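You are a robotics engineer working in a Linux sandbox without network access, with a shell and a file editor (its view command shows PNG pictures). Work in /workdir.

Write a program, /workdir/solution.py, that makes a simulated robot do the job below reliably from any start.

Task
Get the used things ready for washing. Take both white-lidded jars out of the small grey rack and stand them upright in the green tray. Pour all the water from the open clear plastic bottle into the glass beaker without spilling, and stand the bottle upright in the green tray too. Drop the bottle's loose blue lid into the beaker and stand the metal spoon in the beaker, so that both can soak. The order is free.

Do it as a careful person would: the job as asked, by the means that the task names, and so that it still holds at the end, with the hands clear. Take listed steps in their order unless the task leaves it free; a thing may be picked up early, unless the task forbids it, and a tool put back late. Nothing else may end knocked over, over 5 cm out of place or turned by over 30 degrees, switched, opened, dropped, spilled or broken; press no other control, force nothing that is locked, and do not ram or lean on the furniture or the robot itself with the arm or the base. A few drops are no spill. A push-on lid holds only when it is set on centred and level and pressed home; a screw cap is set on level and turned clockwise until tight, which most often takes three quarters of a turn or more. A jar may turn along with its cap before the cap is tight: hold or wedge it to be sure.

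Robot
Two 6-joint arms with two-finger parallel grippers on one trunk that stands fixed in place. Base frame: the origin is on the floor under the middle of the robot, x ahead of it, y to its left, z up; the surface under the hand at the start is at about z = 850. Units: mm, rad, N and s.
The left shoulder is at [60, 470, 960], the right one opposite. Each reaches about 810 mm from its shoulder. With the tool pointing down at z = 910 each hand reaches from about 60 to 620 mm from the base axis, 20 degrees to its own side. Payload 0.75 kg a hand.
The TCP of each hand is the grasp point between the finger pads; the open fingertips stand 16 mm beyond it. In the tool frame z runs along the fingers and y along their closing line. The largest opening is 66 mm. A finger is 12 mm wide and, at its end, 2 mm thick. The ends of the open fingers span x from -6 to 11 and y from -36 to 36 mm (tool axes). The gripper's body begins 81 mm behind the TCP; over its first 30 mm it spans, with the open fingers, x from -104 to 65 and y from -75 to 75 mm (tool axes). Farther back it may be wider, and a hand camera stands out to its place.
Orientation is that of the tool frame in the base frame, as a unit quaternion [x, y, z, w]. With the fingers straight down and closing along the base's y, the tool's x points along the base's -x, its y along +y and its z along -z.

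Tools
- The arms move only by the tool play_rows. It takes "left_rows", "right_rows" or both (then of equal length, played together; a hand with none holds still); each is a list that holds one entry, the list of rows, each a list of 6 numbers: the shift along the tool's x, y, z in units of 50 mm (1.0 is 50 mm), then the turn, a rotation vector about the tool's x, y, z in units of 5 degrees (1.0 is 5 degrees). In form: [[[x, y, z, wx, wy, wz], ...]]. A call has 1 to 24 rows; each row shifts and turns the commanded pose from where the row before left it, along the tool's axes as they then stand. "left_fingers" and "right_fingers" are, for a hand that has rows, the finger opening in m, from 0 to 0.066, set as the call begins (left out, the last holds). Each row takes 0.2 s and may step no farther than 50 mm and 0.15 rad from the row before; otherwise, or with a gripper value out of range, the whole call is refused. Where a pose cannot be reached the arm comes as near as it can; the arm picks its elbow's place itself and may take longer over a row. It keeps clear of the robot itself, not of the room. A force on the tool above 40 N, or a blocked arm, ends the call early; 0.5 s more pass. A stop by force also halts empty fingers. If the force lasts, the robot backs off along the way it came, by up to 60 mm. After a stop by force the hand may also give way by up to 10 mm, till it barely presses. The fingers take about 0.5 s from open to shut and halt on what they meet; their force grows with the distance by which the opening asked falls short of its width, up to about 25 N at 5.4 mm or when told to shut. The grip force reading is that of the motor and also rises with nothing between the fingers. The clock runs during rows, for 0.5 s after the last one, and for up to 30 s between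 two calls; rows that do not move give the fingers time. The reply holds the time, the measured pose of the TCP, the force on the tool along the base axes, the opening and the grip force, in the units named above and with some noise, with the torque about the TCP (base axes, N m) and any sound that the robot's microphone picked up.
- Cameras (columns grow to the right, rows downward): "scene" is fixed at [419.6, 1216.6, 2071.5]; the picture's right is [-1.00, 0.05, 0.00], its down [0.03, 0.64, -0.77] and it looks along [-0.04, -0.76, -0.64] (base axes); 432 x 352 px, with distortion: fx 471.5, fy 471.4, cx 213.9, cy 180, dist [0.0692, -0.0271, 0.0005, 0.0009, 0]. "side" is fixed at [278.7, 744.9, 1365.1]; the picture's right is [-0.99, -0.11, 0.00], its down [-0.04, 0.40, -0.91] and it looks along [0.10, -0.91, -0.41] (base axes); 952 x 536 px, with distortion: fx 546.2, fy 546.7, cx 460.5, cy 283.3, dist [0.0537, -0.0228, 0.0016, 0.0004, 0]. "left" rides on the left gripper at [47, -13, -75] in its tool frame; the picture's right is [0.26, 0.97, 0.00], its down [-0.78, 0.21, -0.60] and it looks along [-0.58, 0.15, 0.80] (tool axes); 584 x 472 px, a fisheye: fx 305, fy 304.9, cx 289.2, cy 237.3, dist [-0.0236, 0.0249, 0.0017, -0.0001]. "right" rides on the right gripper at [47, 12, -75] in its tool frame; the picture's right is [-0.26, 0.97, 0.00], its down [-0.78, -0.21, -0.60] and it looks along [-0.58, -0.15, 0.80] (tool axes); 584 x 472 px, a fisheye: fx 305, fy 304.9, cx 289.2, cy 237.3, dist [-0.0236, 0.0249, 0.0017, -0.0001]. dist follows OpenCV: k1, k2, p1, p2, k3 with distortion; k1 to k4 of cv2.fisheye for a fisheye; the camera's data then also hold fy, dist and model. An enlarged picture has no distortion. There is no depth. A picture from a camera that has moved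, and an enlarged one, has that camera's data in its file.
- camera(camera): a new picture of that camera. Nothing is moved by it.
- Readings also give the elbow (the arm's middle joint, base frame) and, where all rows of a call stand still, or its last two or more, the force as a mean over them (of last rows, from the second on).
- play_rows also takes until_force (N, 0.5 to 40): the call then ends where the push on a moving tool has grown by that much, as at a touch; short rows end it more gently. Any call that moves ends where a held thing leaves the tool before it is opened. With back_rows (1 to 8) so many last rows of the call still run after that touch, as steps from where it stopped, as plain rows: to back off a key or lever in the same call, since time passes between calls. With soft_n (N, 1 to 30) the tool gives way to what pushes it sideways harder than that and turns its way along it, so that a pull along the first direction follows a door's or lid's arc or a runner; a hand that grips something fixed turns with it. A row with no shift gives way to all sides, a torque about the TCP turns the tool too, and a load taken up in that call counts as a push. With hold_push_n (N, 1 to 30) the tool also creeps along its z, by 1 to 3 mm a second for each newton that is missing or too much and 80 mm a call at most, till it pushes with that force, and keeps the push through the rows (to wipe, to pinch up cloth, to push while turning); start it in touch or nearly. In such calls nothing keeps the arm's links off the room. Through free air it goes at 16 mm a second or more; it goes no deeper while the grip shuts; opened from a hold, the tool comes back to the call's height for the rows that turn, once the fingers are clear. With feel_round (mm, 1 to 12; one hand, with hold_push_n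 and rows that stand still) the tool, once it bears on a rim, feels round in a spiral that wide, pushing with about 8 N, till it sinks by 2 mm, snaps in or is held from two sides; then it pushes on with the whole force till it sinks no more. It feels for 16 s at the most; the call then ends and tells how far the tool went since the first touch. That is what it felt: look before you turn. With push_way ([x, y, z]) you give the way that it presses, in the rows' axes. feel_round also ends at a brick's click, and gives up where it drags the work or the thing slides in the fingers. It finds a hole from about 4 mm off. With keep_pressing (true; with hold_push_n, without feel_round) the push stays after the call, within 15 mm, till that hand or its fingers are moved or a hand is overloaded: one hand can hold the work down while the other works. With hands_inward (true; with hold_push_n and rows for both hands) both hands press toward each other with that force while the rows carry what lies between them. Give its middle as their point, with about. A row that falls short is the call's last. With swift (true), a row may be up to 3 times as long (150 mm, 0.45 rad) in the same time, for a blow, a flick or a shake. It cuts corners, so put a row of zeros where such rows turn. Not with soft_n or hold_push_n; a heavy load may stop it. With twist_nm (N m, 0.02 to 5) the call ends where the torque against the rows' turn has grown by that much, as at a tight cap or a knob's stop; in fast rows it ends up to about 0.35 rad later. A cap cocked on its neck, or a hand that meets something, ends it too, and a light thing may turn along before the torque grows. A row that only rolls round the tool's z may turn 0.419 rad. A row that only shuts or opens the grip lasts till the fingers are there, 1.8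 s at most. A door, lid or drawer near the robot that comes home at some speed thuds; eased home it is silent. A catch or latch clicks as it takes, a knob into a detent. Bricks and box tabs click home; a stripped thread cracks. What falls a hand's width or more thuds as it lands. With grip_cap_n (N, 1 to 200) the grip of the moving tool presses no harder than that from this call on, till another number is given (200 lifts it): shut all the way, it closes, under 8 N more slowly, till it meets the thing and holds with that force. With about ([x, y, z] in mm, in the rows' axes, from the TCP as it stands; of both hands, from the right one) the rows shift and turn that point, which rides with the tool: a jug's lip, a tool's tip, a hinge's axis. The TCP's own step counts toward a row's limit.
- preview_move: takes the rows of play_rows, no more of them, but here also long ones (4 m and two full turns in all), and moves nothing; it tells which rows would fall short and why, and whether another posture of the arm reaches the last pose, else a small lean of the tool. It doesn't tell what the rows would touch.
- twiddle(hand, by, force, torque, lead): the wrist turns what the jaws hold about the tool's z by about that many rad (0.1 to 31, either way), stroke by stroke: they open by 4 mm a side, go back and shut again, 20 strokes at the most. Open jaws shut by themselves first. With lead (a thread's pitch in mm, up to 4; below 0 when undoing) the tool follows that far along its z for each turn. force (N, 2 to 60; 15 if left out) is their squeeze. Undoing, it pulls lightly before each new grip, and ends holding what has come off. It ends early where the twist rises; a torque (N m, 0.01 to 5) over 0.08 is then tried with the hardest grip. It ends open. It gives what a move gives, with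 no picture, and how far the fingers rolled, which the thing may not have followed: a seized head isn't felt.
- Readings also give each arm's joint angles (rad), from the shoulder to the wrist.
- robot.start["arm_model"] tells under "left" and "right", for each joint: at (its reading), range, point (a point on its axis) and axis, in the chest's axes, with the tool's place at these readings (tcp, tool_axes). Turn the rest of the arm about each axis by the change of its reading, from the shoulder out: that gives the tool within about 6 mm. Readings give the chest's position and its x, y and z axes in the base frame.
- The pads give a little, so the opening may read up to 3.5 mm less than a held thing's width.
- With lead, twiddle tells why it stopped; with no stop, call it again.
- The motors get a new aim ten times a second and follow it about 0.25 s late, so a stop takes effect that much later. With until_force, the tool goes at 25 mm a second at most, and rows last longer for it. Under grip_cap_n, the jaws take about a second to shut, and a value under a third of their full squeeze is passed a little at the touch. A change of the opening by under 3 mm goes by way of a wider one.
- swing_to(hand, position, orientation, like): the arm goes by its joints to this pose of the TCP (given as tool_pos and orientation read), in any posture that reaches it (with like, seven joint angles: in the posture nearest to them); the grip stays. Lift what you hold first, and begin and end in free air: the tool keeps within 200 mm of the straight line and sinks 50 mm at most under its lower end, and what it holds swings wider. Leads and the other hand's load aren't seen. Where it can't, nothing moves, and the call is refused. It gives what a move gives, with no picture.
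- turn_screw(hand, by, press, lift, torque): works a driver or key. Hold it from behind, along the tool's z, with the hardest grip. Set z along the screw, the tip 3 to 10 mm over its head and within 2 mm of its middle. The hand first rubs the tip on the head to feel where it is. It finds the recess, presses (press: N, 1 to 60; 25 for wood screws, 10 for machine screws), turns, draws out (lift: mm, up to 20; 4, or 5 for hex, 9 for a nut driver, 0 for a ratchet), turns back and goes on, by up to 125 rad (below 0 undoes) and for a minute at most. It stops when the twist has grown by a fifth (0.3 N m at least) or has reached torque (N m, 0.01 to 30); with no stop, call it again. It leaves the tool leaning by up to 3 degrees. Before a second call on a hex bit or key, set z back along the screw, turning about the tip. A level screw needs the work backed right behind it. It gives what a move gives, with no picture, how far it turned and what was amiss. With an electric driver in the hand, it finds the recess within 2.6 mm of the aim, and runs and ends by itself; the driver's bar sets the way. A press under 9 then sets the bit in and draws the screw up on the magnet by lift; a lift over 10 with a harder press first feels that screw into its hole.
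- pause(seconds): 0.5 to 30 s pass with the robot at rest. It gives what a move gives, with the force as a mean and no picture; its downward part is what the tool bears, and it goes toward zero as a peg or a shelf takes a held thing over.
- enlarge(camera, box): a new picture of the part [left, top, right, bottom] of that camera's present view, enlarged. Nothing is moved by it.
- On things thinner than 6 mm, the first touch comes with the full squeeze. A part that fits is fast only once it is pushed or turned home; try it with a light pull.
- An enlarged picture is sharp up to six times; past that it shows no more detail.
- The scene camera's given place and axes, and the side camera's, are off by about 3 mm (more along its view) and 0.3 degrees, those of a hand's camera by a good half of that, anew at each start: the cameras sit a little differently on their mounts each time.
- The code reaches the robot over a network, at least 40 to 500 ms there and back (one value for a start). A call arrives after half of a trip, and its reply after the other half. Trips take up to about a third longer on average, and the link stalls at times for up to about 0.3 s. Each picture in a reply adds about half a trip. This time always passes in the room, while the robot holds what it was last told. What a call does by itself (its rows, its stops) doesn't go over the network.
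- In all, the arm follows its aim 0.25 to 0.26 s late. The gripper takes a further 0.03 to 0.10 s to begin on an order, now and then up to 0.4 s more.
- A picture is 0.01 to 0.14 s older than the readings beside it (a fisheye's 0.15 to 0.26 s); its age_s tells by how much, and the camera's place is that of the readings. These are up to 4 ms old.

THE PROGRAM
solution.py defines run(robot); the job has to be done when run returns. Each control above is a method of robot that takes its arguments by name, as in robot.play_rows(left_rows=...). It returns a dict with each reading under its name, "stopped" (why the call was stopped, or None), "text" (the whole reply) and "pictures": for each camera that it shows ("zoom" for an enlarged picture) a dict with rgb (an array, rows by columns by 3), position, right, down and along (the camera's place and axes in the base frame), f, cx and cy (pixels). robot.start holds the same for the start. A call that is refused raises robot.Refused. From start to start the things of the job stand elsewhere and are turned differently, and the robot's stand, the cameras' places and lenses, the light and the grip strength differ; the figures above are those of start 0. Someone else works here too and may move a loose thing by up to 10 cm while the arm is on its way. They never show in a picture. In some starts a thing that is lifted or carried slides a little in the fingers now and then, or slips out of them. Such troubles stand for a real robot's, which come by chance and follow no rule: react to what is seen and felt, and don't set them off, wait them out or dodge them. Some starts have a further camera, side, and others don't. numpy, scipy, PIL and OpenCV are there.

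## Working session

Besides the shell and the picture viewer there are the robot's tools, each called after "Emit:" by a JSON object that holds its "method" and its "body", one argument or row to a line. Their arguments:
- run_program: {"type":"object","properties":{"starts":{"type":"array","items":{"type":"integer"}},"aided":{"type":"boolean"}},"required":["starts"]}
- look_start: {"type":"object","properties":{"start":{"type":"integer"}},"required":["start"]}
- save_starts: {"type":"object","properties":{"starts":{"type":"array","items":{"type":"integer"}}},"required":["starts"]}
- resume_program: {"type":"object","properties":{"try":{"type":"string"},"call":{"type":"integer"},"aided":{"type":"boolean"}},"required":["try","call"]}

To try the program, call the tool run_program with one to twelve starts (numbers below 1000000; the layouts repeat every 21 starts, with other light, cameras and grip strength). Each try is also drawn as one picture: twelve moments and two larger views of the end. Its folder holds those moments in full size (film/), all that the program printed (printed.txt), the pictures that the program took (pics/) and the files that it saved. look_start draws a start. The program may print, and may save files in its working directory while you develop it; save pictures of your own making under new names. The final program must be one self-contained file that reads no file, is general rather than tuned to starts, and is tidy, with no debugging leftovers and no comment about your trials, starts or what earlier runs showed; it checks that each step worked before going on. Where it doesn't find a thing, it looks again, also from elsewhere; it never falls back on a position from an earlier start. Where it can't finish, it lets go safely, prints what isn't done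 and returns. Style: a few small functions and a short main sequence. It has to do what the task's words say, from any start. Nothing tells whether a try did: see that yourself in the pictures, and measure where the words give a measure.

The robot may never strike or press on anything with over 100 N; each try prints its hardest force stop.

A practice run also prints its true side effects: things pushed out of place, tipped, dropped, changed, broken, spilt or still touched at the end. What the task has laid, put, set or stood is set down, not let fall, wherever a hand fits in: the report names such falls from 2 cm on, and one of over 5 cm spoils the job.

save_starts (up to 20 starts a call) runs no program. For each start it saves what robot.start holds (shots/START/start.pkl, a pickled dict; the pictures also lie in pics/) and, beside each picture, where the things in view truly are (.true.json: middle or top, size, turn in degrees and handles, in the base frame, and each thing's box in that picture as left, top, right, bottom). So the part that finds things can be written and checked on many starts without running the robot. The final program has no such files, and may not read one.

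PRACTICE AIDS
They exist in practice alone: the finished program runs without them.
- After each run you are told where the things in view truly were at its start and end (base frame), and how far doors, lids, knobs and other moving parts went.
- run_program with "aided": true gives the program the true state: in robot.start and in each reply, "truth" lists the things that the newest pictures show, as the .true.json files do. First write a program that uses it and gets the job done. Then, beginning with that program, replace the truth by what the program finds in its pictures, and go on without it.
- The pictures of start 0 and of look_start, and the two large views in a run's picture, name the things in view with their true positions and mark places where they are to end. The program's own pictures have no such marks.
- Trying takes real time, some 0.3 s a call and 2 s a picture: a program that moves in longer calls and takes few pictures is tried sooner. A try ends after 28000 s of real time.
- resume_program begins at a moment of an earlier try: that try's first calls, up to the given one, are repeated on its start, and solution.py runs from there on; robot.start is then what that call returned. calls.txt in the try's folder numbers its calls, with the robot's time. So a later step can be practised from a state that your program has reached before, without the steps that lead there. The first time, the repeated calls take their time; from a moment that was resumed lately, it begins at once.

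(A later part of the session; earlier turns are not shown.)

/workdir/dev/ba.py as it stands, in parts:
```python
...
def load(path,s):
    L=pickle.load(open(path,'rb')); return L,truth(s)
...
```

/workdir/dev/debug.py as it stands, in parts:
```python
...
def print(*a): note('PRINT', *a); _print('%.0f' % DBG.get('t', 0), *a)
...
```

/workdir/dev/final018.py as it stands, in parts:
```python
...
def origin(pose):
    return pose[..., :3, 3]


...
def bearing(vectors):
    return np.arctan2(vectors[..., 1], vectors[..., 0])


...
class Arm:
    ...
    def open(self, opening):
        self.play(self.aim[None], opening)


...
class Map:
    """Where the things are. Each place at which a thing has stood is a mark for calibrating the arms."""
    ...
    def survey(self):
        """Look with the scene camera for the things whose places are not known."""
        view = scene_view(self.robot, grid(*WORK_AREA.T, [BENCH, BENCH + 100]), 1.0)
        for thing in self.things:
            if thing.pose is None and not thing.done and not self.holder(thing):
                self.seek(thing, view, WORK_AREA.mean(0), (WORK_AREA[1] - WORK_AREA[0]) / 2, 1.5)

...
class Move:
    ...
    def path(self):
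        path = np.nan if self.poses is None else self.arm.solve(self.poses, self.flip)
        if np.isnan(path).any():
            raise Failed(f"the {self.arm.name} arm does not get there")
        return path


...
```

```bash
cd /workdir; sed -n 461,880p solution.py
```

```text
    def solve(self, pose, flip):
        """Joint angles for the pose, with the wrist bent down (flip 1) or up (-1); NaN if too far."""
        pose = shift(-self.errors[6:9]) @ pose
        wrist = origin(pose) - TOOL * pose[..., :3, 2] - self.shoulder
        upper, crank = length(UPPER_ARM), np.arctan2(UPPER_ARM[0], UPPER_ARM[2])
        cosine = (length(wrist) ** 2 - upper ** 2 - FOREARM ** 2) / (2 * upper * FOREARM)
        bend = np.arccos(np.where(np.abs(cosine) < 1, cosine, np.nan))
        lean = (np.arctan2(length(wrist[..., :2]), wrist[..., 2])
                - np.arctan2(FOREARM * np.sin(bend), upper + FOREARM * np.cos(bend)))
        rest = turn(Y, -lean - bend) @ turn(Z, -bearing(wrist)) @ pose
        q = np.stack([self.mirror * bearing(wrist), lean - crank, bend + crank,
                      self.mirror * np.arctan2(flip * rest[..., 1, 2], flip * rest[..., 0, 2]),
                      flip * np.arccos(np.clip(rest[..., 2, 2], -1, 1)),
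                      self.mirror * np.arctan2(flip * rest[..., 2, 1], -flip * rest[..., 2, 0])], -1)
        return wrap(q - self.errors[:6])

    def friction(self, q):
        """The leads for going down and up; the shoulder lifts the harder the farther the arm is out."""
        lead, forearm = FRICTION.copy(), q[1] + q[2]
        reach = 0.86 * np.sin(q[1] + 0.2) + 0.6 * np.sin(forearm) + 0.14 * np.sin(forearm + q[4] * np.cos(q[3]))
        lead[0, 1] *= max(reach, 0.3)
        return lead + self.extra_friction

    def timed(self, path, speed):
        """One set of joint angles for each row, starting and ending softly."""
        tools = self.links(path)[1]
        steps = inverse(tools[:-1]) @ tools[1:]
        rows = np.max([length(origin(steps)) / 32, length(rotation_vector(steps)) / 0.1,
                       np.abs(np.diff(path, axis=0)).max(1) / 0.14], 0) / speed
        rows = np.r_[0, np.cumsum(rows)]
        count = int(rows[-1]) + 3
        pace = np.cumsum(np.minimum(np.minimum(np.arange(count), np.arange(count)[::-1]) + 1, 3))
        return np.stack([np.interp(pace / pace[-1] * rows[-1], rows, joint) for joint in path.T], -1)

    def play(self, aims, opening=None):
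        """Command the joint angles row by row; returns why the robot stopped, if it did."""
        options = {} if opening is None else {f"{self.name}_fingers": opening / 1000}
        for first in range(0, len(aims), 24):
            part = aims[first:first + 24]
            tools = self.links(np.vstack([self.aim, part]))[1]
            steps = inverse(tools[:-1]) @ tools[1:]
            rows = np.hstack([origin(steps) / 50, rotation_vector(steps) / (5 * DEG)])
            reply = self.robot.play_rows(**{f"{self.name}_rows": [rows.tolist()]}, **options)
            self.read(reply)
            self.aim = self.joints if reply["stopped"] else part[-1]
            if reply["stopped"]:
                return reply["stopped"]
            if "out of reach" in reply["text"] or np.abs(self.aim - self.joints).max() > 0.15:
                self.aim = self.joints
                return self.swing(self.aim) or "it fell short"
        return None

    def follow(self, path, speed=1.0, opening=None):
        """Go through the joint angles, with each joint's aim leading it by its friction."""
        start, way = self.joints, np.zeros(6, int)
        lead, last, aims = self.aim - start, start, []
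        wanted = lead.copy()
        path = self.timed(np.vstack([start, path]), speed)
        for q in np.vstack([path, path[-1]]):
            moving = np.abs(q - last) > 0.002
            way = np.where(moving, np.sign(q - last), way)
            last = np.where(moving, q, last)
            down, up = self.friction(q)
            wanted = np.where(way > 0, up, np.where(way < 0, down, wanted))
            lead = lead + np.clip(wanted - lead, -0.015, 0.015)
            aims.append(q + lead)
        stopped = self.play(np.array(aims), opening)
        if not stopped:
            miss = np.clip(path[-1] - self.joints, -0.01, 0.01)
            self.extra_friction += 0.7 * miss * [way < 0, way > 0]
        return stopped

    def settle(self, q):
        """Correct what friction has left of the way to the joint angles."""
        for _ in range(2):
            if length(origin(self.pose(q) - self.pose())) > 3:
                self.follow(q[None])

    def swing(self, q):
        """Command the joint angles outright, whereas rows only add to the last command."""
        tool = self.links(q)[1]
        reply = self.robot.swing_to(hand=self.name, position=origin(tool).tolist(), like=np.insert(q, 2, 0).tolist(),
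                                    orientation=Rotation.from_matrix(tool[:3, :3]).as_quat().tolist())
        self.read(reply)
        self.aim = self.joints if reply["stopped"] else q
        return reply["stopped"]

    def relax(self):
        """Stop pressing on whatever the hand has met."""
        self.play(self.joints[None])

    def open(self, opening):
        self.play(self.aim[None], opening)


# --------------------------------------------------------------------------------------- map

# The fixed equipment, as boxes from the rack's place: control panel, cell, crucibles, mixer, dispenser.
EQUIPMENT = np.array([[[177, -730, 120], [400, -475, 290]], [[150, -705, 140], [400, -605, 270]],
                      [[310, -2000, 0], [900, 2000, 900]], [[240, -2000, 0], [900, -440, 900]],
                      [[240, 140, 0], [900, 2000, 900]], [[75, -725, 0], [155, -595, 45]],
                      [[-55, -1100, 0], [400, -790, 170]], [[110, 170, 0], [400, 480, 230]]], float)
STAND = np.array([[[-2000, -2000, 0], [2000, 2000, BENCH - 8]], [[-2000, -2000, 0], [190, 2000, BENCH + 45]]])
SHARED = error_modes(1).shape[1]


class Map:
    """Where the things are. Each place at which a thing has stood is a mark for calibrating the arms."""

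    def __init__(self, robot):
        self.robot, self.arms = robot, [Arm(robot, "left"), Arm(robot, "right")]
        self.things = [Thing("tray", TRAY), Thing("rack", RACK), Thing("beaker", BEAKER),
                       Thing("lid", LID), Thing("bottle", BOTTLE), Thing("first jar", JAR),
                       Thing("second jar", JAR), Thing("spoon", SPOON)]
        self.tray, self.rack, self.beaker, self.lid, self.bottle, *self.jars, self.spoon = self.things
        self.boxes, self.view = STAND, None
        self.marks = np.zeros((0, 3))      # the middles of the things, as first given
        self.spreads = np.zeros(0)         # how far off these may be
        self.unknowns = np.zeros(SHARED)   # of the arms' errors, and by how many spreads each mark is off

    def standing(self, *but):
        return [thing for thing in self.things if thing.pose is not None and thing not in but]

    def holder(self, thing):
        return next((arm for arm in self.arms if arm.held is thing), None)

    def gaps(self, points, thickness, *but):
        """For each obstacle, how near the points (... x n x 3) come to it."""
        x, y, z = np.ascontiguousarray(np.moveaxis(points, -1, 0), np.float32)
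        boxes = [np.maximum.reduce([abs(v - (a + b) / 2) - (b - a) / 2 for v, a, b in zip((x, y, z), *box.tolist())])
                 for box in self.boxes]
        return (np.stack(boxes + [thing.distance(points) for thing in self.standing(*but)], -2) - thickness).min(-1)

    def put(self, thing, pose, spread):
        thing.pose = shift(origin(pose)) @ turn(Z, bearing(pose[:3, 0]) if thing.kind.headings else 0)
        thing.mark = len(self.marks)
        self.marks = np.vstack([self.marks, origin(pose) + thing.kind.middle])
        self.spreads = np.r_[self.spreads, spread]
        self.unknowns = np.r_[self.unknowns, 0, 0]
        if thing is self.rack and len(self.boxes) == len(STAND):
            self.boxes = np.vstack([STAND, EQUIPMENT + origin(pose)])

    def places(self, unknowns):
        return self.marks + self.spreads[:, None] * unknowns[SHARED:].reshape(-1, 2) @ [X, Y]

    def grounded(self, thing, pose, view):
        """The pose, moved to stand on what is under it: along the line of sight if that is steep."""
        ray = origin(pose - view.frame) + thing.kind.middle
        holders = [holder for holder in self.standing(thing) if holder in (self.tray, self.rack)]
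        rise = BENCH + 4 * any(holder.margin(origin(pose)) > 10 for holder in holders) - pose[2, 3]
        return shift([*ray[:2] * rise * ray[2] / (ray[2] ** 2 + 0.1 * ray @ ray), rise]) @ pose

    def likely(self, thing, poses):
        """How likely the thing is at each pose: not in anything else, and less so where it was not found."""
        feet = origin(poses)[:, None]
        allowed = self.things if thing in (self.tray, self.rack) else [thing]
        gaps = self.gaps(feet + [thing.kind.middle, 125 * Z], min(thing.kind.size[1] - 8, 20), *allowed)[:, len(STAND):]
        doubts = (length(feet - thing.doubts) < 25).sum(1)
        if thing.kind is JAR and thing.mark is None and self.rack.pose is not None:
            doubts += self.rack.margin(origin(poses)) < 0
        return (gaps > 0).all(1) * 0.75 ** doubts

    def seek(self, thing, view, centre, reach, spread):
        """Search the view widely for the thing, and put it where it is found."""
        guess = shift([*centre[:2], BENCH + 2])
        pose, score = search(view, thing.kind, guess, reach, weigh=partial(self.likely, thing))
        if score > thing.kind.enough + 0.05:
            self.put(thing, self.grounded(thing, pose, view), spread)
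        return score > thing.kind.enough + 0.05

    def survey(self):
        """Look with the scene camera for the things whose places are not known."""
        view = scene_view(self.robot, grid(*WORK_AREA.T, [BENCH, BENCH + 100]), 1.0)
        for thing in self.things:
            if thing.pose is None and not thing.done and not self.holder(thing):
                self.seek(thing, view, WORK_AREA.mean(0), (WORK_AREA[1] - WORK_AREA[0]) / 2, 1.5)

    def glance(self, thing):
        """How far from its place the scene camera sees the thing; NaN if it does not see it near there."""
        reach = 110 + thing.kind.size[0]
        view = scene_view(self.robot, origin(thing.pose) + grid((-reach, reach), (-reach, reach), (0, 100)), 1.0)
        pose, score = search(view, thing.kind, thing.pose, 110, weigh=partial(self.likely, thing))
        return length(origin(pose - thing.pose)) if score > thing.kind.enough else np.nan

    def adjust(self):
        """Fit the arms' errors and the marks to all that the hand cameras have seen."""
        tables = [(arm, *map(np.array, zip(*arm.sightings))) for arm in self.arms if arm.sightings]

        def misses(unknowns):
            places, out = self.places(unknowns), [unknowns]
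            for arm, q, mark, seen, weight in tables:
                camera = arm.camera_pose(q, arm.modes @ unknowns[:SHARED])
                out.append(((placed(inverse(camera), places[mark, None]) - seen[:, None]) @ weight).ravel())
            return np.concatenate(out)

        self.unknowns = least_squares(misses, self.unknowns, loss="cauchy", f_scale=2, ftol=1e-3, max_nfev=20).x
        for arm in self.arms:
            arm.errors = arm.modes @ self.unknowns[:SHARED]
        for thing in self.standing():
            place = self.places(self.unknowns)[thing.mark] - thing.kind.middle
            thing.pose = shift(place - origin(thing.pose)) @ thing.pose

    def in_sight(self, view):
        return [thing for thing in self.standing()
                if view.away(thing.pose) < 520 and view.shown(thing.kind, thing.pose) > 0.6]

    def calibrate(self, arm, view):
        """Measure the things that are where they should be; returns their poses in the camera's frame."""
        seen = {}
        for thing in self.in_sight(view):
            away = view.away(thing.pose)
            pose, score = search(view, thing.kind, thing.pose, 4 + 0.015 * away, 0.05 * away, 4 * DEG,
                                 lambda poses: 1 / (1 + (view.aside(poses, thing.pose) / 20) ** 2))
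            if score > thing.kind.enough:
                seen[thing] = inverse(view.frame) @ pose
                middle = placed(seen[thing], thing.kind.middle[None])[0]
                along = np.outer(middle, middle) / (middle @ middle)
                weight = ((np.eye(3) - along) / (0.5 + 0.003 * away)
                          + along / (away * (0.004 + 0.0015 * away / thing.kind.size[1])))
                arm.sightings.append((arm.joints, thing.mark, middle, weight))
        self.adjust()
        view.frame = arm.camera_pose(arm.joints, arm.errors)
        return seen

    def look(self, arm):
        """Look with the arm's camera, improve its calibration, follow what has moved; returns the things seen."""
        view = self.view = arm.picture()
        if not arm.calibrated():
            earlier = list(arm.sightings)
            view.align(self.standing(), 1.5 * DEG, 6)
            view.align(self.standing(), 0.5 * DEG, 3)
            self.calibrate(arm, view)
            arm.sightings = earlier
        seen = self.calibrate(arm, view)
        if not arm.calibrated():
            return list(seen)
        for thing, local in seen.items():
            pose, away = self.grounded(thing, view.frame @ local, view), view.away(thing.pose)
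            if away < 300 and length(origin(pose - thing.pose)) > 2 + 0.015 * away:
                self.put(thing, pose, 4)
            elif away < 300 and thing.kind.headings:
                thing.pose = shift(origin(thing.pose)) @ turn(Z, bearing(pose[:3, 0]))
        missing = [thing for thing in self.in_sight(view) if thing not in seen and view.away(thing.pose) < 380]
        return list(seen) + [thing for thing in missing if self.seek(thing, view, origin(thing.pose), 115, 4)]


# ------------------------------------------------------------------------------------- moves

OPEN = 66.0
HEADINGS = np.arange(0, 360, 12) * DEG


class Move:
    """A series of poses of a hand, the posture in which its arm takes them, and what that costs."""

    def __init__(self, arm, poses=None, flip=1, cost=np.inf):
        self.arm, self.poses, self.flip, self.cost = arm, poses, flip, cost

    def path(self):
        path = np.nan if self.poses is None else self.arm.solve(self.poses, self.flip)
        if np.isnan(path).any():
            raise Failed(f"the {self.arm.name} arm does not get there")
        return path


def crowding(gaps):
    """What it costs to come this near to the obstacles."""
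    return np.where(gaps.min(-1) > 2, (np.maximum(25 - gaps, 0) ** 2).sum(-1) / 80, np.inf)


def apart(start, end, loaded):
    """What it costs to go between joint angles: more with a load, and if the wrist has to bend the other way."""
    return (0.15 * np.nan_to_num(length(end - start)) + 0.5 * (start[..., 4] * end[..., 4] < 0)) * (4 if loaded else 1)


def choose(world, arm, moves, opening, ignore=(), cost=0.0, onward=None):
    """The best of the moves (n x k poses of the hand) by posture, clearance, the given cost, and the next move."""
    paths = np.array([arm.solve(moves, 1), arm.solve(moves, -1)])
    strains = arm.strain(paths) + apart(arm.joints, paths[:, :, 0], arm.held)
    if onward and onward.poses is not None:
        strains += apart(paths[:, :, -1], onward.path()[0], True)
    best, flips, costs = Move(arm), strains.argmin(0), strains.min(0) + cost
    for batch in np.array_split(np.argsort(costs), len(costs) // 12 + 1):
        batch = batch[costs[batch] < best.cost - 0.5]
        if not len(batch):
            break
        total = costs[batch] + crowding(world.gaps(*arm.body(paths[flips[batch], batch], opening), *ignore).min(1))
        if total.min() < best.cost:
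            index = batch[np.argmin(total)]
            best = Move(arm, moves[index], 1 - 2 * flips[index], total.min())
    return best


def pinch(thing):
    """The opening that holds the thing firmly. Shut further, the fingers would snap at it if it slips."""
    return 0 if thing.kind is SPOON else 2 * thing.kind.size[1] - 10


def holds(arm, thing):
    return arm.squeeze > 5 and 1 < arm.width - pinch(thing) < 14


def verify(arm, stopped):
    if arm.held and not holds(arm, arm.held):
        raise Failed(f"the {arm.held.name} slipped out of the fingers")
    if stopped:
        raise Failed(f"the {arm.name} arm was stopped ({stopped})")


def go(arm, path, speed=1.0, opening=None):
    """Go through the joint angles. Rows cannot take the wrist through its straight posture, a swing can."""
    straight = np.flatnonzero(np.abs(path[:-1, 4]) < 0.18)
    if len(straight):
        verify(arm, arm.follow(path[:max(straight[0], 1)], speed, opening))
        path = path[straight[-1] + 1:]
        verify(arm, arm.swing(path[0]))
    verify(arm, arm.follow(path, speed, opening))


ACROSS, ALOFT = (np.interp(np.arange(46), (0, 4, 41, 45), shares) for shares in ((0, 0, 1, 1), (0, 1, 1, 0)))


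def joint_ways(arm, goal):
    """Ways on which all joints turn evenly, with the arm raised and drawn in more or less."""
    detours = np.array([rise * np.array([0, -1, draw, 0, 0, 0])
                        for rise, draw in grid((0, 0.12, 0.25, 0.4, 0.6), (0, 0.7, 1.4))])
    return np.clip(arm.joints + np.outer(ACROSS, goal - arm.joints) + ALOFT[:, None] * detours[:, None], *arm.limits)


def straight_ways(arm, goal):
    """Ways on which the hand goes straight and turns evenly, raised and pitched down more or less."""
    start, end = arm.pose(), arm.pose(goal)
    poses = (shift(origin(start) + np.outer(ACROSS, origin(end - start)))
             @ turn(rotation_vector(end @ inverse(start)), ACROSS) @ shift(-origin(start)) @ start)
    rise, pitch = grid((0, 20, 45, 75, 110), (0, 22 * DEG)).T[..., None] * ALOFT
    ways = arm.solve(shift(rise[..., None] * Z) @ poses @ turn(Y, pitch), np.sign(goal[4]))
    return ways[(arm.strain(ways) < 6) & (length(ways[:, 0] - arm.joints) < 0.01)]


def travel(world, arm, goal):
    """Go to the joint angles by the shortest way that keeps clear of everything, and what is held upright."""
    ways = joint_ways(arm, goal)
    if arm.held:
        ways = np.vstack([ways, straight_ways(arm, goal)])
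    tools, gaps = arm.pose(ways), world.gaps(*arm.body(ways, arm.width))
    lean = arm.lean(tools).max(1)
    costs = length(np.diff(origin(tools), axis=1)).sum(1) / 200 + np.where(lean < 50 * DEG, 15 * lean ** 2, np.inf)
    if arm.held:
        gaps = np.minimum(gaps, world.gaps(placed(tools, arm.cargo()), 0))
    nearest = np.minimum(gaps[:, 0], gaps[:, -1])
    costs += crowding(gaps.min(1) + np.maximum(5 - nearest, 0))
    if costs.min() == np.inf:
        raise Failed(f"the {arm.name} arm has no clear way")
    go(arm, ways[np.argmin(costs)], 0.3 if arm.has_water() else 0.6 if arm.held else 1.0)


def park(world, arm):
    """Move the hand out to its own side, where it hides nothing."""
    side = np.sign(arm.shoulder[1])
    pose = shift(arm.shoulder + [15, side * 340, 190]) @ attitude(side * np.pi / 2, (50 if arm.held else 90) * DEG)
    if length(origin(arm.pose() - pose)) > 40:
        travel(world, arm, arm.solve(pose, 1))
        arm.swing(arm.aim)


def take_over(world, arm):
    for other in world.arms:
        if other is not arm:
            park(world, other)


def look_at(world, arm, point, pitch, things=()):
    """Look at the point from about this pitch, with the things in sight; returns the things seen."""
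    tilts, asides = np.arange(25, 111, 12) * DEG, np.linspace(-0.6, 0.6, 5)
    heading, tilt, aside, back = grid(HEADINGS, tilts, asides, (130, 190, 260)).T
    poses = shift(point) @ attitude(heading, tilt) @ shift(-back[:, None] * (Z - 0.25 * X + np.outer(aside, Y)))
    view = arm.view()
    hidden = sum(1 - view.shown(thing.kind, inverse(poses) @ thing.pose) for thing in things)
    cost = ((tilt - pitch) / 0.2) ** 2 + np.abs(back - 190) / 100 + np.abs(aside) + 8 * hidden
    move = choose(world, arm, poses[:, None], arm.width, cost=np.where(arm.lean(poses) < 32 * DEG, cost, np.inf))
    if move.cost == np.inf:
        return []
    take_over(world, arm)
    travel(world, arm, move.path()[0])
    return world.look(arm)


def prepare(world, arm):
    """Calibrate the arm by looking at the things nearest to it, steeply and slantwise."""
    things = sorted(world.standing(), key=lambda thing: length(origin(thing.pose) - arm.shoulder))
    for group, pitch in ((things[:4], 85), (things[1:6], 55), (things[:3], 65), (things[2:], 75)):
        if group and not arm.calibrated():
            look_at(world, arm, np.mean([origin(thing.pose) for thing in group], 0), pitch * DEG, group)


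def approaches(poses, grip):
    """For each pose of a thing: the hand faces its middle, comes along its fingers to the grip, and lifts it."""
    hands = (poses @ grip)[:, None]
    facing = poses[:, None] @ shift(-grip[0, 3] * X) @ grip @ shift(-90 * Z)
    return np.concatenate([facing, hands @ shift(np.outer([-60, -30, 0], Z)), shift(np.outer([20, 45], Z)) @ hands], 1)


def deliveries(poses, grip):
    """For each pose of a thing: the hand lowers it there in two steps, and draws back along its fingers."""
    return approaches(poses, grip)[:, ::-1]


def spun(poses):
    """Each pose of a round thing at every heading."""
    return (shift(origin(poses)).reshape(-1, 1, 4, 4) @ turn(Z, HEADINGS)).reshape(-1, 4, 4)


# ------------------------------------------------------------------------------ pick and place

def gripped_at(point, pitches, tips=False, rolls=(0,)):
    """Poses of a hand that has the point between its pads, or its fingertips down at it."""
    return [shift(np.add(point, 7 * np.cos(pitch) * tips * Z)) @ attitude(0, pitch, roll) @ shift(-16 * tips * Z)
            for pitch, roll in grid(pitches, rolls) * DEG]
```

```bash
cd /workdir; sed -n 881,1301p solution.py; ls runs/041_start123/pics | tail -60 | grep png; head -118 runs/041_start123/calls.txt | tail -40
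```

```text
GRIPS = {JAR: gripped_at((0, 0, 46), (28, 40, 52, 66, 80)),
         BOTTLE: gripped_at((0, 0, 42), (25, 32, 40)) + gripped_at((0, 0, 52), [20]),
         LID: gripped_at((0, 0, 0), (90, 75, 60), tips=True),
         SPOON: [grip for x, pitch in ((-15, 45), (-16, 56), (-20, 67), (-26, 78), (-30, 90))
                 for grip in gripped_at((x, 0, -2), [pitch], tips=True, rolls=(0, 180))]}
GRIPS[EMPTY_BOTTLE] = GRIPS[BOTTLE]
HAND_OVER = 12.0        # what it costs to pass a thing on by way of the bench
HOPELESS = 60.0         # what it costs if there is no way at all


def nearest_arm(world, point):
    return min(world.arms, key=lambda arm: length(arm.shoulder - point))


def locate(world, thing):
    """Find the thing if its place is not known: with the scene camera, then with the hands."""
    if world.holder(thing):
        return
    if thing.pose is None:
        take_over(world, None)
        world.survey()
    for point in grid((370, 560), (190, 10, -170, -350), [BENCH]):
        if thing.pose is None:
            arm = nearest_arm(world, point)
            prepare(world, arm)
            look_at(world, arm, point, 70 * DEG)
            world.seek(thing, world.view, point, 130, 4)
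    if thing.pose is None:
        raise Failed(f"the {thing.name} is not to be seen")


def confirm(world, arm, thing, pitch=62 * DEG):
    """See with this hand where the thing is now, or else find it afresh."""
    locate(world, thing)
    if thing not in look_at(world, arm, origin(thing.pose) + thing.kind.middle, pitch, [thing]):
        thing.doubt()
        locate(world, thing)


def plan_take(world, arm, grip, thing, onward=None):
    """The arm's best approach for the grip. The spoon turns as askew fingers shut."""
    if arm.held or world.holder(thing):
        return Move(arm, cost=0 if arm.held is thing and arm.grip is grip else np.inf)
    poses, cost = spun(thing.pose), 0
    if thing.kind is SPOON:
        skews = np.array([0, -12, 12]) * DEG
        poses, cost = thing.pose @ shift(-22 * X) @ turn(Z, skews) @ shift(22 * X), 12 * np.abs(skews)
    return choose(world, arm, approaches(poses, grip), OPEN, [thing], cost, onward)


def ways_to_take(world, thing):
    """Each arm's best approach for each grip, with that grip; the best come first."""
    ways = [(plan_take(world, arm, grip, thing), grip) for arm in world.arms for grip in GRIPS[thing.kind]]
    return sorted(ways, key=lambda way: way[0].cost)


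def plan_pick(world, thing, later):
    """The approach and the grip that cost least, together with the move that is to follow."""
    least, best = np.inf, None
    for move, grip in ways_to_take(world, thing):
        onward = later(move.arm, grip) if move.cost < least else move
        if move.cost + onward.cost < least:
            move = plan_take(world, move.arm, grip, thing, onward)
        if move.cost + onward.cost < least:
            least, best = move.cost + onward.cost, (move, grip)
    if not best:
        if thing.pose is not None:
            thing.doubt()
        raise Failed(f"there is no way to take the {thing.name}")
    return best


def between_fingers(arm, thing):
    """Whether the thing is still in place. Only for the spoon does the grip's width not tell."""
    return thing.kind is not SPOON or (search(arm.picture(), SPOON_CLOSE_UP, thing.pose, 6, swivel=8 * DEG)[1]
                                       > SPOON_CLOSE_UP.enough)


def grasp(thing, move, grip):
    """Make the approach, shut the fingers on the thing and lift it."""
    arm, path = move.arm, move.path()
    go(arm, path[:4], 0.5, 36 if thing.kind is SPOON else min(2 * thing.kind.size[1] + 24, OPEN))
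    if thing.kind in (LID, SPOON):
        arm.relax()
    else:
        arm.settle(path[3])
    if between_fingers(arm, thing):
        arm.open(pinch(thing))
    thing.pose = None
    if not holds(arm, thing):
        arm.open(OPEN)
        go(arm, path[2::-1], 0.5)
        raise Failed(f"the fingers missed the {thing.name}")
    arm.held, arm.grip = thing, grip
    go(arm, path[4:], 0.4)


def take(world, thing, move, grip):
    """Take the thing up, if it is seen in its place from close by."""
    planned = thing.pose
    take_over(world, move.arm)
    travel(world, move.arm, move.path()[0])
    if thing not in world.look(move.arm):
        confirm(world, move.arm, thing, 80 * DEG)
    if thing.moved(planned) < 12:
        move.poses = thing.pose @ inverse(planned) @ move.poses
        travel(world, move.arm, move.path()[0])
        grasp(thing, move, grip)


def pick(world, thing, target, later):
    """Take the thing with the arm that suits it best, after a look at where it is to go; returns that arm."""
    ready = []
    for _ in range(7):
        locate(world, thing)
        move, grip = plan_pick(world, thing, later)
        if move.arm in ready:
            take(world, thing, move, grip)
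        else:
            prepare(world, move.arm)
            confirm(world, move.arm, target)
            ready.append(move.arm)
        if world.holder(thing):
            return move.arm
    raise Failed(f"the {thing.name} is not where it is seen from afar")


def carry(world, arm, target, plan):
    """Bring what the hand holds to the start of the planned move; plan again if the target has moved."""
    for tries in range(4):
        move, planned = plan(arm, arm.grip), target.pose
        travel(world, arm, move.path()[0])
        world.look(arm)
        if not tries and world.glance(target) > 10:
            confirm(world, arm, target)
        elif target.moved(planned) < 7:
            return move
    raise Failed(f"the {target.name} does not stay in place")


def release(move):
    """Lower what the hand holds by the move, let go of it and draw back."""
    arm, path = move.arm, move.path()
    go(arm, path[:3], 0.33)
    kind = arm.held.kind
    if kind in (LID, SPOON):
        arm.settle(path[2])
    else:
        arm.relax()
    arm.held = None
    arm.open(min(arm.width + (11 if kind is LID else 18), OPEN))
    go(arm, path[3:], 0.45)
    arm.open(OPEN)


def plan_stand(world, arm, grip, thing, spots, cost=0.0):
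    """The best way to stand the thing on one of the spots, pressing it down a little."""
    cost = cost + crowding(world.gaps(spots[:, None] + thing.kind.hull, 8, thing, world.tray)[:, 1:])
    free = cost < np.inf
    if not free.any():
        return Move(arm)
    moves = deliveries(spun(shift(spots[free] - 4 * Z)), grip)
    return choose(world, arm, moves, 2 * thing.kind.size[1] + 14, [thing], np.repeat(cost[free], len(HEADINGS)))


def plan_bench(world, arm):
    """The best way to stand what the arm holds on the open bench, in good reach of the other arm."""
    spots = grid(np.arange(330, 540, 35), np.arange(-280, 290, 35), [BENCH])
    if world.tray.pose is not None:
        spots = spots[world.tray.margin(spots) < -60]
    cost = np.abs(length(spots - arm.shoulder * [1, -1, 1]) - 520) / 40
    return plan_stand(world, arm, arm.grip, arm.held, spots, cost)


def stand(world, move):
    """Set what the hand holds down by the move, and see that it stands."""
    arm, thing = move.arm, move.arm.held
    release(move)
    world.put(thing, shift(4 * Z) @ move.poses[2] @ inverse(arm.grip), 4)
    if thing not in world.look(arm):
        confirm(world, arm, thing, 80 * DEG)


def put_aside(world, arm):
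    """Set down on the bench what the hand still holds."""
    if arm.held:
        move = plan_bench(world, arm)
        travel(world, arm, move.path()[0])
        stand(world, move)


# -------------------------------------------------------------------------------------- tray

def tray_spots(world, thing, count):
    long, wide = TRAY.size[:2] - TRAY.wall - thing.kind.size[0] - 14
    return placed(world.tray.pose, grid(np.linspace(-long, long, 2 * count - 1), np.linspace(-wide, wide, count), [4]))


def allot(world, first):
    """The spot, in the tray's frame, where the first thing leaves the best room for those that follow."""
    things = [first] + [jar for jar in world.standing(first) if jar.kind is JAR and not jar.done]
    ways = {thing: ways_to_take(world, thing) for thing in things}

    @lru_cache(None)
    def cost(*places):
        """What it costs to bring the last thing to its spot, with the earlier ones on theirs."""
        *earlier, (thing, spot) = places
        trial, least = copy(world), HOPELESS
        trial.things = world.things + [Thing(other.name, other.kind, shift(at), slack=4) for other, at in earlier]
        for move, grip in ways[thing]:
            fetch = min(move.cost, HAND_OVER)
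            if fetch < least:
                least = min(least, fetch + plan_stand(trial, move.arm, grip, thing, np.array([spot])).cost)
        return least

    least, best = np.inf, None
    choices = product(*[[(thing, tuple(spot)) for spot in tray_spots(world, thing, 3)] for thing in things])
    for places in sorted(choices, key=lambda places: sum(map(cost, places))):
        costs = list(map(cost, places))
        for count in range(1, len(places)):
            if sum(costs) < least - 1:
                costs[count] = cost(*places[:count + 1])
        if sum(costs) < least - 1:
            least, best = sum(costs), places[0][1]
    return origin(inverse(world.tray.pose) @ shift(best))


def plan_tray(world, arm, grip, thing, spot):
    """The best way to stand the thing in the tray, near its allotted spot."""
    spots = tray_spots(world, thing, 5)
    return plan_stand(world, arm, grip, thing, spots, length(spots - placed(world.tray.pose, spot[None])) / 4)


def in_tray(world, thing):
    locate(world, world.tray)
    locate(world, thing)
    thing.done = not world.holder(thing) and world.tray.margin(origin(thing.pose)) > thing.kind.size[0]
    return thing.done


def stand_in_tray(world, thing):
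    """Stand the thing in the tray; the other arm takes it over from the bench if that one reaches better."""
    def direct(arm, grip):
        move = plan_tray(world, arm, grip, thing, spot)
        return move if move.cost < patience else Move(arm, cost=patience)

    def plan(arm, grip):
        move = direct(arm, grip)
        return plan_bench(world, arm) if move.poses is None else move

    for patience in (HAND_OVER, 3 * HAND_OVER, 100):
        if in_tray(world, thing):
            return
        spot = allot(world, thing)
        stand(world, carry(world, pick(world, thing, world.tray, direct), world.tray, plan))
    if not in_tray(world, thing):
        raise Failed(f"no arm gets the {thing.name} to the tray")


def check_in_tray(world, thing):
    """See that the thing still stands in the tray, and stand it there again if not."""
    take_over(world, None)
    if thing.done and not world.glance(thing) < 10:
        thing.done = False
        confirm(world, nearest_arm(world, origin(thing.pose)), thing, 80 * DEG)
        stand_in_tray(world, thing)


# ------------------------------------------------------------------------------------ beaker

LIP = np.array([16.3, 0, 94])
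TILTS = np.linspace(0, 135, 19)
# Where the lip is at each tilt, from the middle of the beaker's mouth: the bottle starts low, beside the beaker.
LIP_PATH = (np.outer(np.interp(TILTS, (0, 30, 45, 60), (-85, -55, -32, -10)), X)
            + np.outer(np.interp(TILTS, (0, 45, 60, 75, 90, 110), (44, 56, 50, 35, 26, 21)), Z))


def check_beaker(world, arm, what, test):
    """Look into the beaker till the test, given the views and the beaker's pose, finds what should be in it."""
    views = []
    for pitch in (80, 60, 95, 68):
        confirm(world, arm, world.beaker, pitch * DEG)
        views.append(world.view)
        if test(views, world.beaker.pose):
            return
    raise Failed(f"the {what} is not seen in the beaker")


def water_risen(views, beaker):
    surface = fit(views[-1:], WATER, lambda values: beaker @ shift(values + 42 * Z), (1, 1, 26), 2.0)[0]
    return surface[2, 3] > BENCH + 40


def lid_afloat(views, beaker):
    score = fit(views[-1:], LID, lambda values: beaker @ shift(values + 26 * Z), (14, 14, 24), 3.0)[1]
    return score > 0.25


def handle_on_rim(views, beaker):
    """It takes two views to tell a handle that leans on the rim from one that lies behind the beaker."""
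    def leaning(values):
        rim = beaker @ turn(Z, values[:, 0] / 30) @ shift(np.outer(28 + values[:, 1], X) + 94 * Z)
        return rim @ turn((values[:, 2:] / 50 + [0, 0.5]) @ [X, Y])

    return len(views) > 1 and fit(views[-2:], HANDLE, leaning, (95, 6, 14, 14), 4.0)[1] > HANDLE.enough


def plan_pour(world, arm, grip):
    """The best way to tip the bottle over the beaker, from a place to which it is not carried far."""
    way, spin = grid(HEADINGS, np.array([-90, -75, -60, -45, 45, 60, 75, 90]) * DEG).T[..., None]
    lips = shift(LIP_PATH + BEAKER.size[2] * Z) @ turn(Y, TILTS * DEG) @ shift(-LIP)
    moves = world.beaker.pose @ turn(Z, way) @ lips @ turn(Z, spin) @ grip
    here = arm.pose() if arm.held else world.bottle.pose
    return choose(world, arm, moves, 51, [world.bottle], length(origin(moves[:, 0] - here)) / 50)


def pour(world, bottle):
    """Empty the bottle into the beaker, in one go so that no water runs down its side."""
    def later(arm, grip):
        move = plan_pour(world, arm, grip)
        move.cost += min(plan_tray(world, arm, grip, bottle, spot).cost, HAND_OVER)
        return move

    for thing in (world.tray, world.beaker, bottle):
        locate(world, thing)
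    spot = allot(world, bottle)
    arm = pick(world, bottle, world.beaker, later)
    path = carry(world, arm, world.beaker, partial(plan_pour, world)).path()
    go(arm, path[TILTS < 65], 0.7)
    go(arm, path[TILTS > 65], 0.6)
    world.robot.pause(seconds=3)
    go(arm, path[::-1], 0.8)
    bottle.kind = EMPTY_BOTTLE
    check_beaker(world, arm, "poured water", water_risen)


def plan_drop(world, arm, grip):
    """The best way to hold the lid just over the beaker's mouth."""
    moves = deliveries(spun(shift((BEAKER.size[2] + 10) * Z) @ world.beaker.pose), grip)
    return choose(world, arm, moves, 54, [world.lid])


def plan_dip(world, arm, grip):
    """The best way to lower the spoon, bowl first, to the bottom of the beaker, and to draw back from it.

    Its tip goes down on the hand's side of the middle, since a bowl that sags in the fingers lies farther out.
    """
    heading, lean = grid(HEADINGS, np.array([-10, 0, 10]) * DEG).T
    spoons = world.beaker.pose @ turn(Z, heading) @ shift([8, 0, 19]) @ turn(Y, np.pi / 2 + lean) @ shift([-70, 0, -7])
    down = shift(np.outer([110, 55, 0], Z)) @ spoons[:, None] @ grip
    moves = np.concatenate([down, down[:, -1:] @ shift(np.outer([-35, -70], Z))], 1)
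    return choose(world, arm, moves, 24, [world.spoon], 3 * np.abs(lean))


def put_in_beaker(world, thing, plan):
    locate(world, world.beaker)
    arm = pick(world, thing, world.beaker, partial(plan, world))
    release(carry(world, arm, world.beaker, partial(plan, world)))
    return arm


def drop_in_beaker(world, lid):
    check_beaker(world, put_in_beaker(world, lid, plan_drop), "lid", lid_afloat)
    lid.done = True


def stand_in_beaker(world, spoon):
    locate(world, spoon)
    world.beaker.kind = BEAKER
    arm = put_in_beaker(world, spoon, plan_dip)
    world.beaker.kind = BEAKER_WITH_SPOON
    check_beaker(world, arm, "spoon", handle_on_rim)
    spoon.done = True


# --------------------------------------------------------------------------------------- job

def recover(world):
    """After a mishap: forget what has left the fingers, and lift the hands off the bench."""
    for arm in world.arms:
        if not (arm.held and holds(arm, arm.held)):
            arm.held = None
            arm.open(OPEN)
        if arm.pose()[2, 3] < BENCH + 130:
            arm.follow(arm.joints[None] - [0, 0.17, 0, 0, 0, 0], 0.5)


def succeeds(world, step, thing):
    """Do a step, and try again after a mishap."""
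    for _ in range(6):
        try:
            step(world, thing)
            return True
        except (Failed, world.robot.Refused) as error:
            print(f"Trouble: {error}")
            with suppress(world.robot.Refused):
                recover(world)
    return False


def attempt(world, task, step, thing):
    if not succeeds(world, step, thing):
        print(f"Not done: {task}")
        for arm in world.arms:
            succeeds(world, put_aside, arm)


def run(robot):
    world = Map(robot)
    for arm in world.arms:
        arm.swing(arm.aim)
    for thing in world.things:
        attempt(world, f"find the {thing.name}", locate, thing)
    attempt(world, "pour the water into the beaker", pour, world.bottle)
    for thing in (world.bottle, *world.jars):
        attempt(world, f"stand the {thing.name} in the tray", stand_in_tray, thing)
    attempt(world, "drop the lid into the beaker", drop_in_beaker, world.lid)
    attempt(world, "stand the spoon in the beaker", stand_in_beaker, world.spoon)
    for thing in (world.bottle, *world.jars):
        attempt(world, f"keep the {thing.name} in the tray", check_in_tray, thing)
    attempt(world, "move the hands clear", take_over, None)
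134_left.png
138_left.png
146_left.png
147_zoom.png
148_zoom.png
149_zoom.png
150_zoom.png
157_left.png
161_left.png
164_left.png
173_left.png
174_zoom.png
183_left.png
189_zoom.png
191_zoom.png
192_zoom.png
193_zoom.png
194_zoom.png
195_zoom.png
200_right.png
204_right.png
209_right.png
217_right.png
218_zoom.png
227_right.png
230_right.png
234_zoom.png
235_zoom.png
236_zoom.png
238_zoom.png
79 226.3 s play_rows
80 227.5 s pause
81 227.8 s camera
82 233.7 s play_rows
83 234.9 s pause
84 235.2 s camera
85 240.8 s play_rows
86 242.1 s pause
87 242.3 s camera
88 248.5 s play_rows
89 249.5 s play_rows
90 250.7 s pause
91 251.0 s camera
92 253.2 s play_rows
93 255.8 s play_rows
94 257.5 s play_rows
95 259.6 s play_rows
96 264.1 s play_rows
97 265.4 s pause
98 265.6 s camera
99 266.1 s enlarge
100 266.4 s enlarge
101 266.8 s enlarge
102 267.1 s enlarge
103 270.4 s play_rows
104 271.4 s play_rows
105 272.9 s play_rows
106 275.7 s play_rows
107 277.3 s play_rows
108 278.5 s pause
109 279.0 s camera
110 282.7 s play_rows
111 284.0 s pause
112 284.2 s camera
113 289.7 s play_rows
114 291.0 s pause
115 291.2 s camera
116 293.3 s play_rows
117 295.8 s play_rows
118 297.5 s play_rows
```

```bash
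cd /workdir; ls runs/041_start123/ ; ls runs/041_start123/pics | grep png | head -30; head -14 runs/041_start123/calls.txt; cat runs/041_start123/pics/$(ls runs/041_start123/pics | grep zoom.json | head -1); ls dev/*.py | tr '\n' ' '
```

```text
calls.txt
film
film.png
pics
printed.txt
solution.py
000_left.png
000_right.png
000_scene.png
000_side.png
010_zoom.png
011_zoom.png
012_zoom.png
013_zoom.png
014_zoom.png
015_zoom.png
016_zoom.png
018_zoom.png
019_zoom.png
020_zoom.png
021_zoom.png
022_zoom.png
027_right.png
031_right.png
035_right.png
039_right.png
055_right.png
056_zoom.png
068_right.png
072_right.png
075_right.png
076_zoom.png
077_zoom.png
078_zoom.png
080_zoom.png
088_right.png
1 0.9 s swing_to
2 1.9 s swing_to
3 7.6 s play_rows
4 10.4 s play_rows
5 11.3 s swing_to
6 15.9 s play_rows
7 16.9 s swing_to
8 17.2 s enlarge
9 17.7 s enlarge
10 18.1 s enlarge
11 18.4 s enlarge
12 18.8 s enlarge
13 19.1 s enlarge
14 46.5 s enlarge
{"position": [517.0, -719.0, 1693.7], "right": [0.9644, 0.2643, 0.0], "down": [0.1852, -0.676, -0.7133], "along": [-0.1885, 0.6879, -0.7009], "f": 1018.8, "cx": 332.3, "cy": 213.2, "age_s": 0.048}dev/after.py dev/ard.py dev/ard2.py dev/arm0.py dev/ba.py dev/calib_body.py dev/calls.py dev/cmd.py dev/collect.py dev/debug.py dev/dipfit.py dev/dipfit2.py dev/dipstat.py dev/dipview.py dev/ed.py dev/ends.py dev/errfit.py dev/exp_tail.py dev/final016.py dev/final017.py dev/final018.py dev/geo.py dev/held.py dev/kin.py dev/look1.py dev/looks.py dev/mem.py dev/mkp2.py dev/mkprobe.py dev/mksp.py dev/moves.py dev/p1_geo.py dev/p2_view.py dev/p3_things.py dev/p4_arm.py dev/p5_map.py dev/p6_moves.py dev/p7_job.py dev/probe2.py dev/probe_tail.py dev/pud.py dev/pud2.py dev/pz.py dev/r15.py dev/replay.py dev/replay0.py dev/sfit.py dev/shape_body.py dev/shapes.py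 dev/sheet.py dev/shots.py dev/sight.py dev/slipprobe.py dev/st.py dev/stress.py dev/surv.py dev/sv2.py dev/sv3.py dev/t1.py dev/t10.py dev/t11.py dev/t12.py dev/t13.py dev/t14.py dev/t15.py dev/t16.py dev/t17.py dev/t18.py dev/t19.py dev/t2.py dev/t20.py dev/t3.py dev/t4.py dev/t5.py dev/t6.py dev/t7.py dev/t8.py dev/t9.py dev/truth.py dev/tv.py 
```

Emit:
{"method": "save_starts", "body": {
  "starts": [123]
}}

```text
shots/123: start.pkl, pics/000_scene.true.json, pics/000_right.true.json, pics/000_left.true.json, pics/000_side.true.json
```

View /workdir/runs/041_start123/film.png

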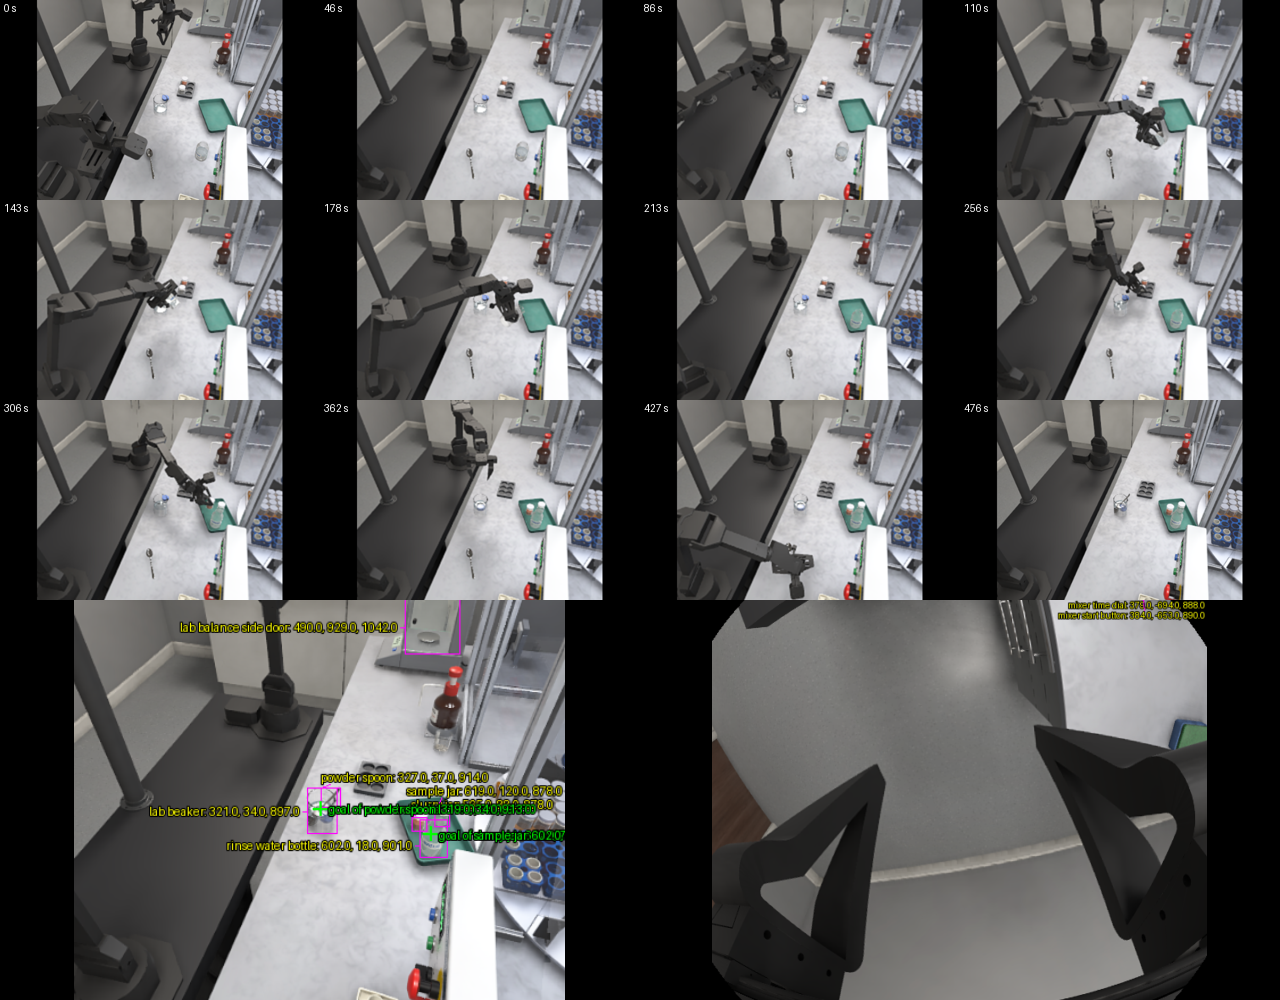

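```bash
cd /workdir/dev; cat > s123.py <<'E'
import sys, json, pickle, glob, numpy as np
sys.path.insert(0, '/workdir')
from PIL import Image
import importlib.util
spec = importlib.util.spec_from_file_location('sol', '/workdir/dev/final018.py'); S = importlib.util.module_from_spec(spec); spec.loader.exec_module(S)
d = '/workdir/runs/041_start123/pics/'
class R:
    start = pickle.load(open('/workdir/shots/123/start.pkl', 'rb'))
    files = [10,11,12,13,14,15,16,18,19,20,21,22,189,191,192,193,194,195]
    def enlarge(self, camera, box):
        n = self.files.pop(0)
        c = json.load(open(d + '%03d_zoom.json' % n)); c['rgb'] = np.array(Image.open(d + '%03d_zoom.png' % n).convert('RGB'))
        return {'pictures': {'zoom': c}}
w = S.Map(R())
orig = S.search
def search(view, kind, *a, **k):
    p, s = orig(view, kind, *a, **k)
    name = [n for n in dir(S) if getattr(S, n) is kind][0]
    print('   ', name, S.origin(p).round(), round(np.degrees(S.bearing(p[:3, 0]))), round(float(s), 3))
    return p, s
S.search = search
for i in range(2):
    w.survey()
    print(i, [(t.name, None if t.pose is None else S.origin(t.pose).round().tolist()) for t in w.things])
E
python3 s123.py; python3 - <<'E'
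from PIL import Image
d='/workdir/runs/041_start123/pics/'
ims=[Image.open(d+'%03d_zoom.png'%n) for n in (10,11,12,13,14,15)]
W,H=ims[0].size
o=Image.new('RGB',(W*3,H*2))
for i,m in enumerate(ims): o.paste(m,(W*(i//2),H*(i%2)))
o.save('/workdir/dev/out.png')
E
```

```text
    TRAY [602.  83. 852.] -67 0.636
    RACK [419. 250. 852.] -90 0.563
    BEAKER [318.  39. 852.] 0 0.711
    LID [320. 146. 852.] 0 0.56
    BOTTLE [ 558. -171.  852.] 0 0.565
    JAR [400. 212. 852.] 0 0.604
    JAR [400. 293. 852.] 0 0.561
    SPOON [334.  96. 852.] 113 0.439
0 [('tray', [603.0, 85.0, 850.0]), ('rack', [419.0, 252.0, 850.0]), ('beaker', [318.0, 41.0, 850.0]), ('lid', [319.0, 148.0, 850.0]), ('bottle', [558.0, -170.0, 850.0]), ('first jar', [400.0, 210.0, 854.0]), ('second jar', [400.0, 291.0, 854.0]), ('spoon', None)]
    SPOON [333.  96. 852.] 112 0.452
1 [('tray', [603.0, 85.0, 850.0]), ('rack', [419.0, 252.0, 850.0]), ('beaker', [318.0, 41.0, 850.0]), ('lid', [319.0, 148.0, 850.0]), ('bottle', [558.0, -170.0, 850.0]), ('first jar', [400.0, 210.0, 854.0]), ('second jar', [400.0, 291.0, 854.0]), ('spoon', [333.0, 98.0, 850.0])]
```

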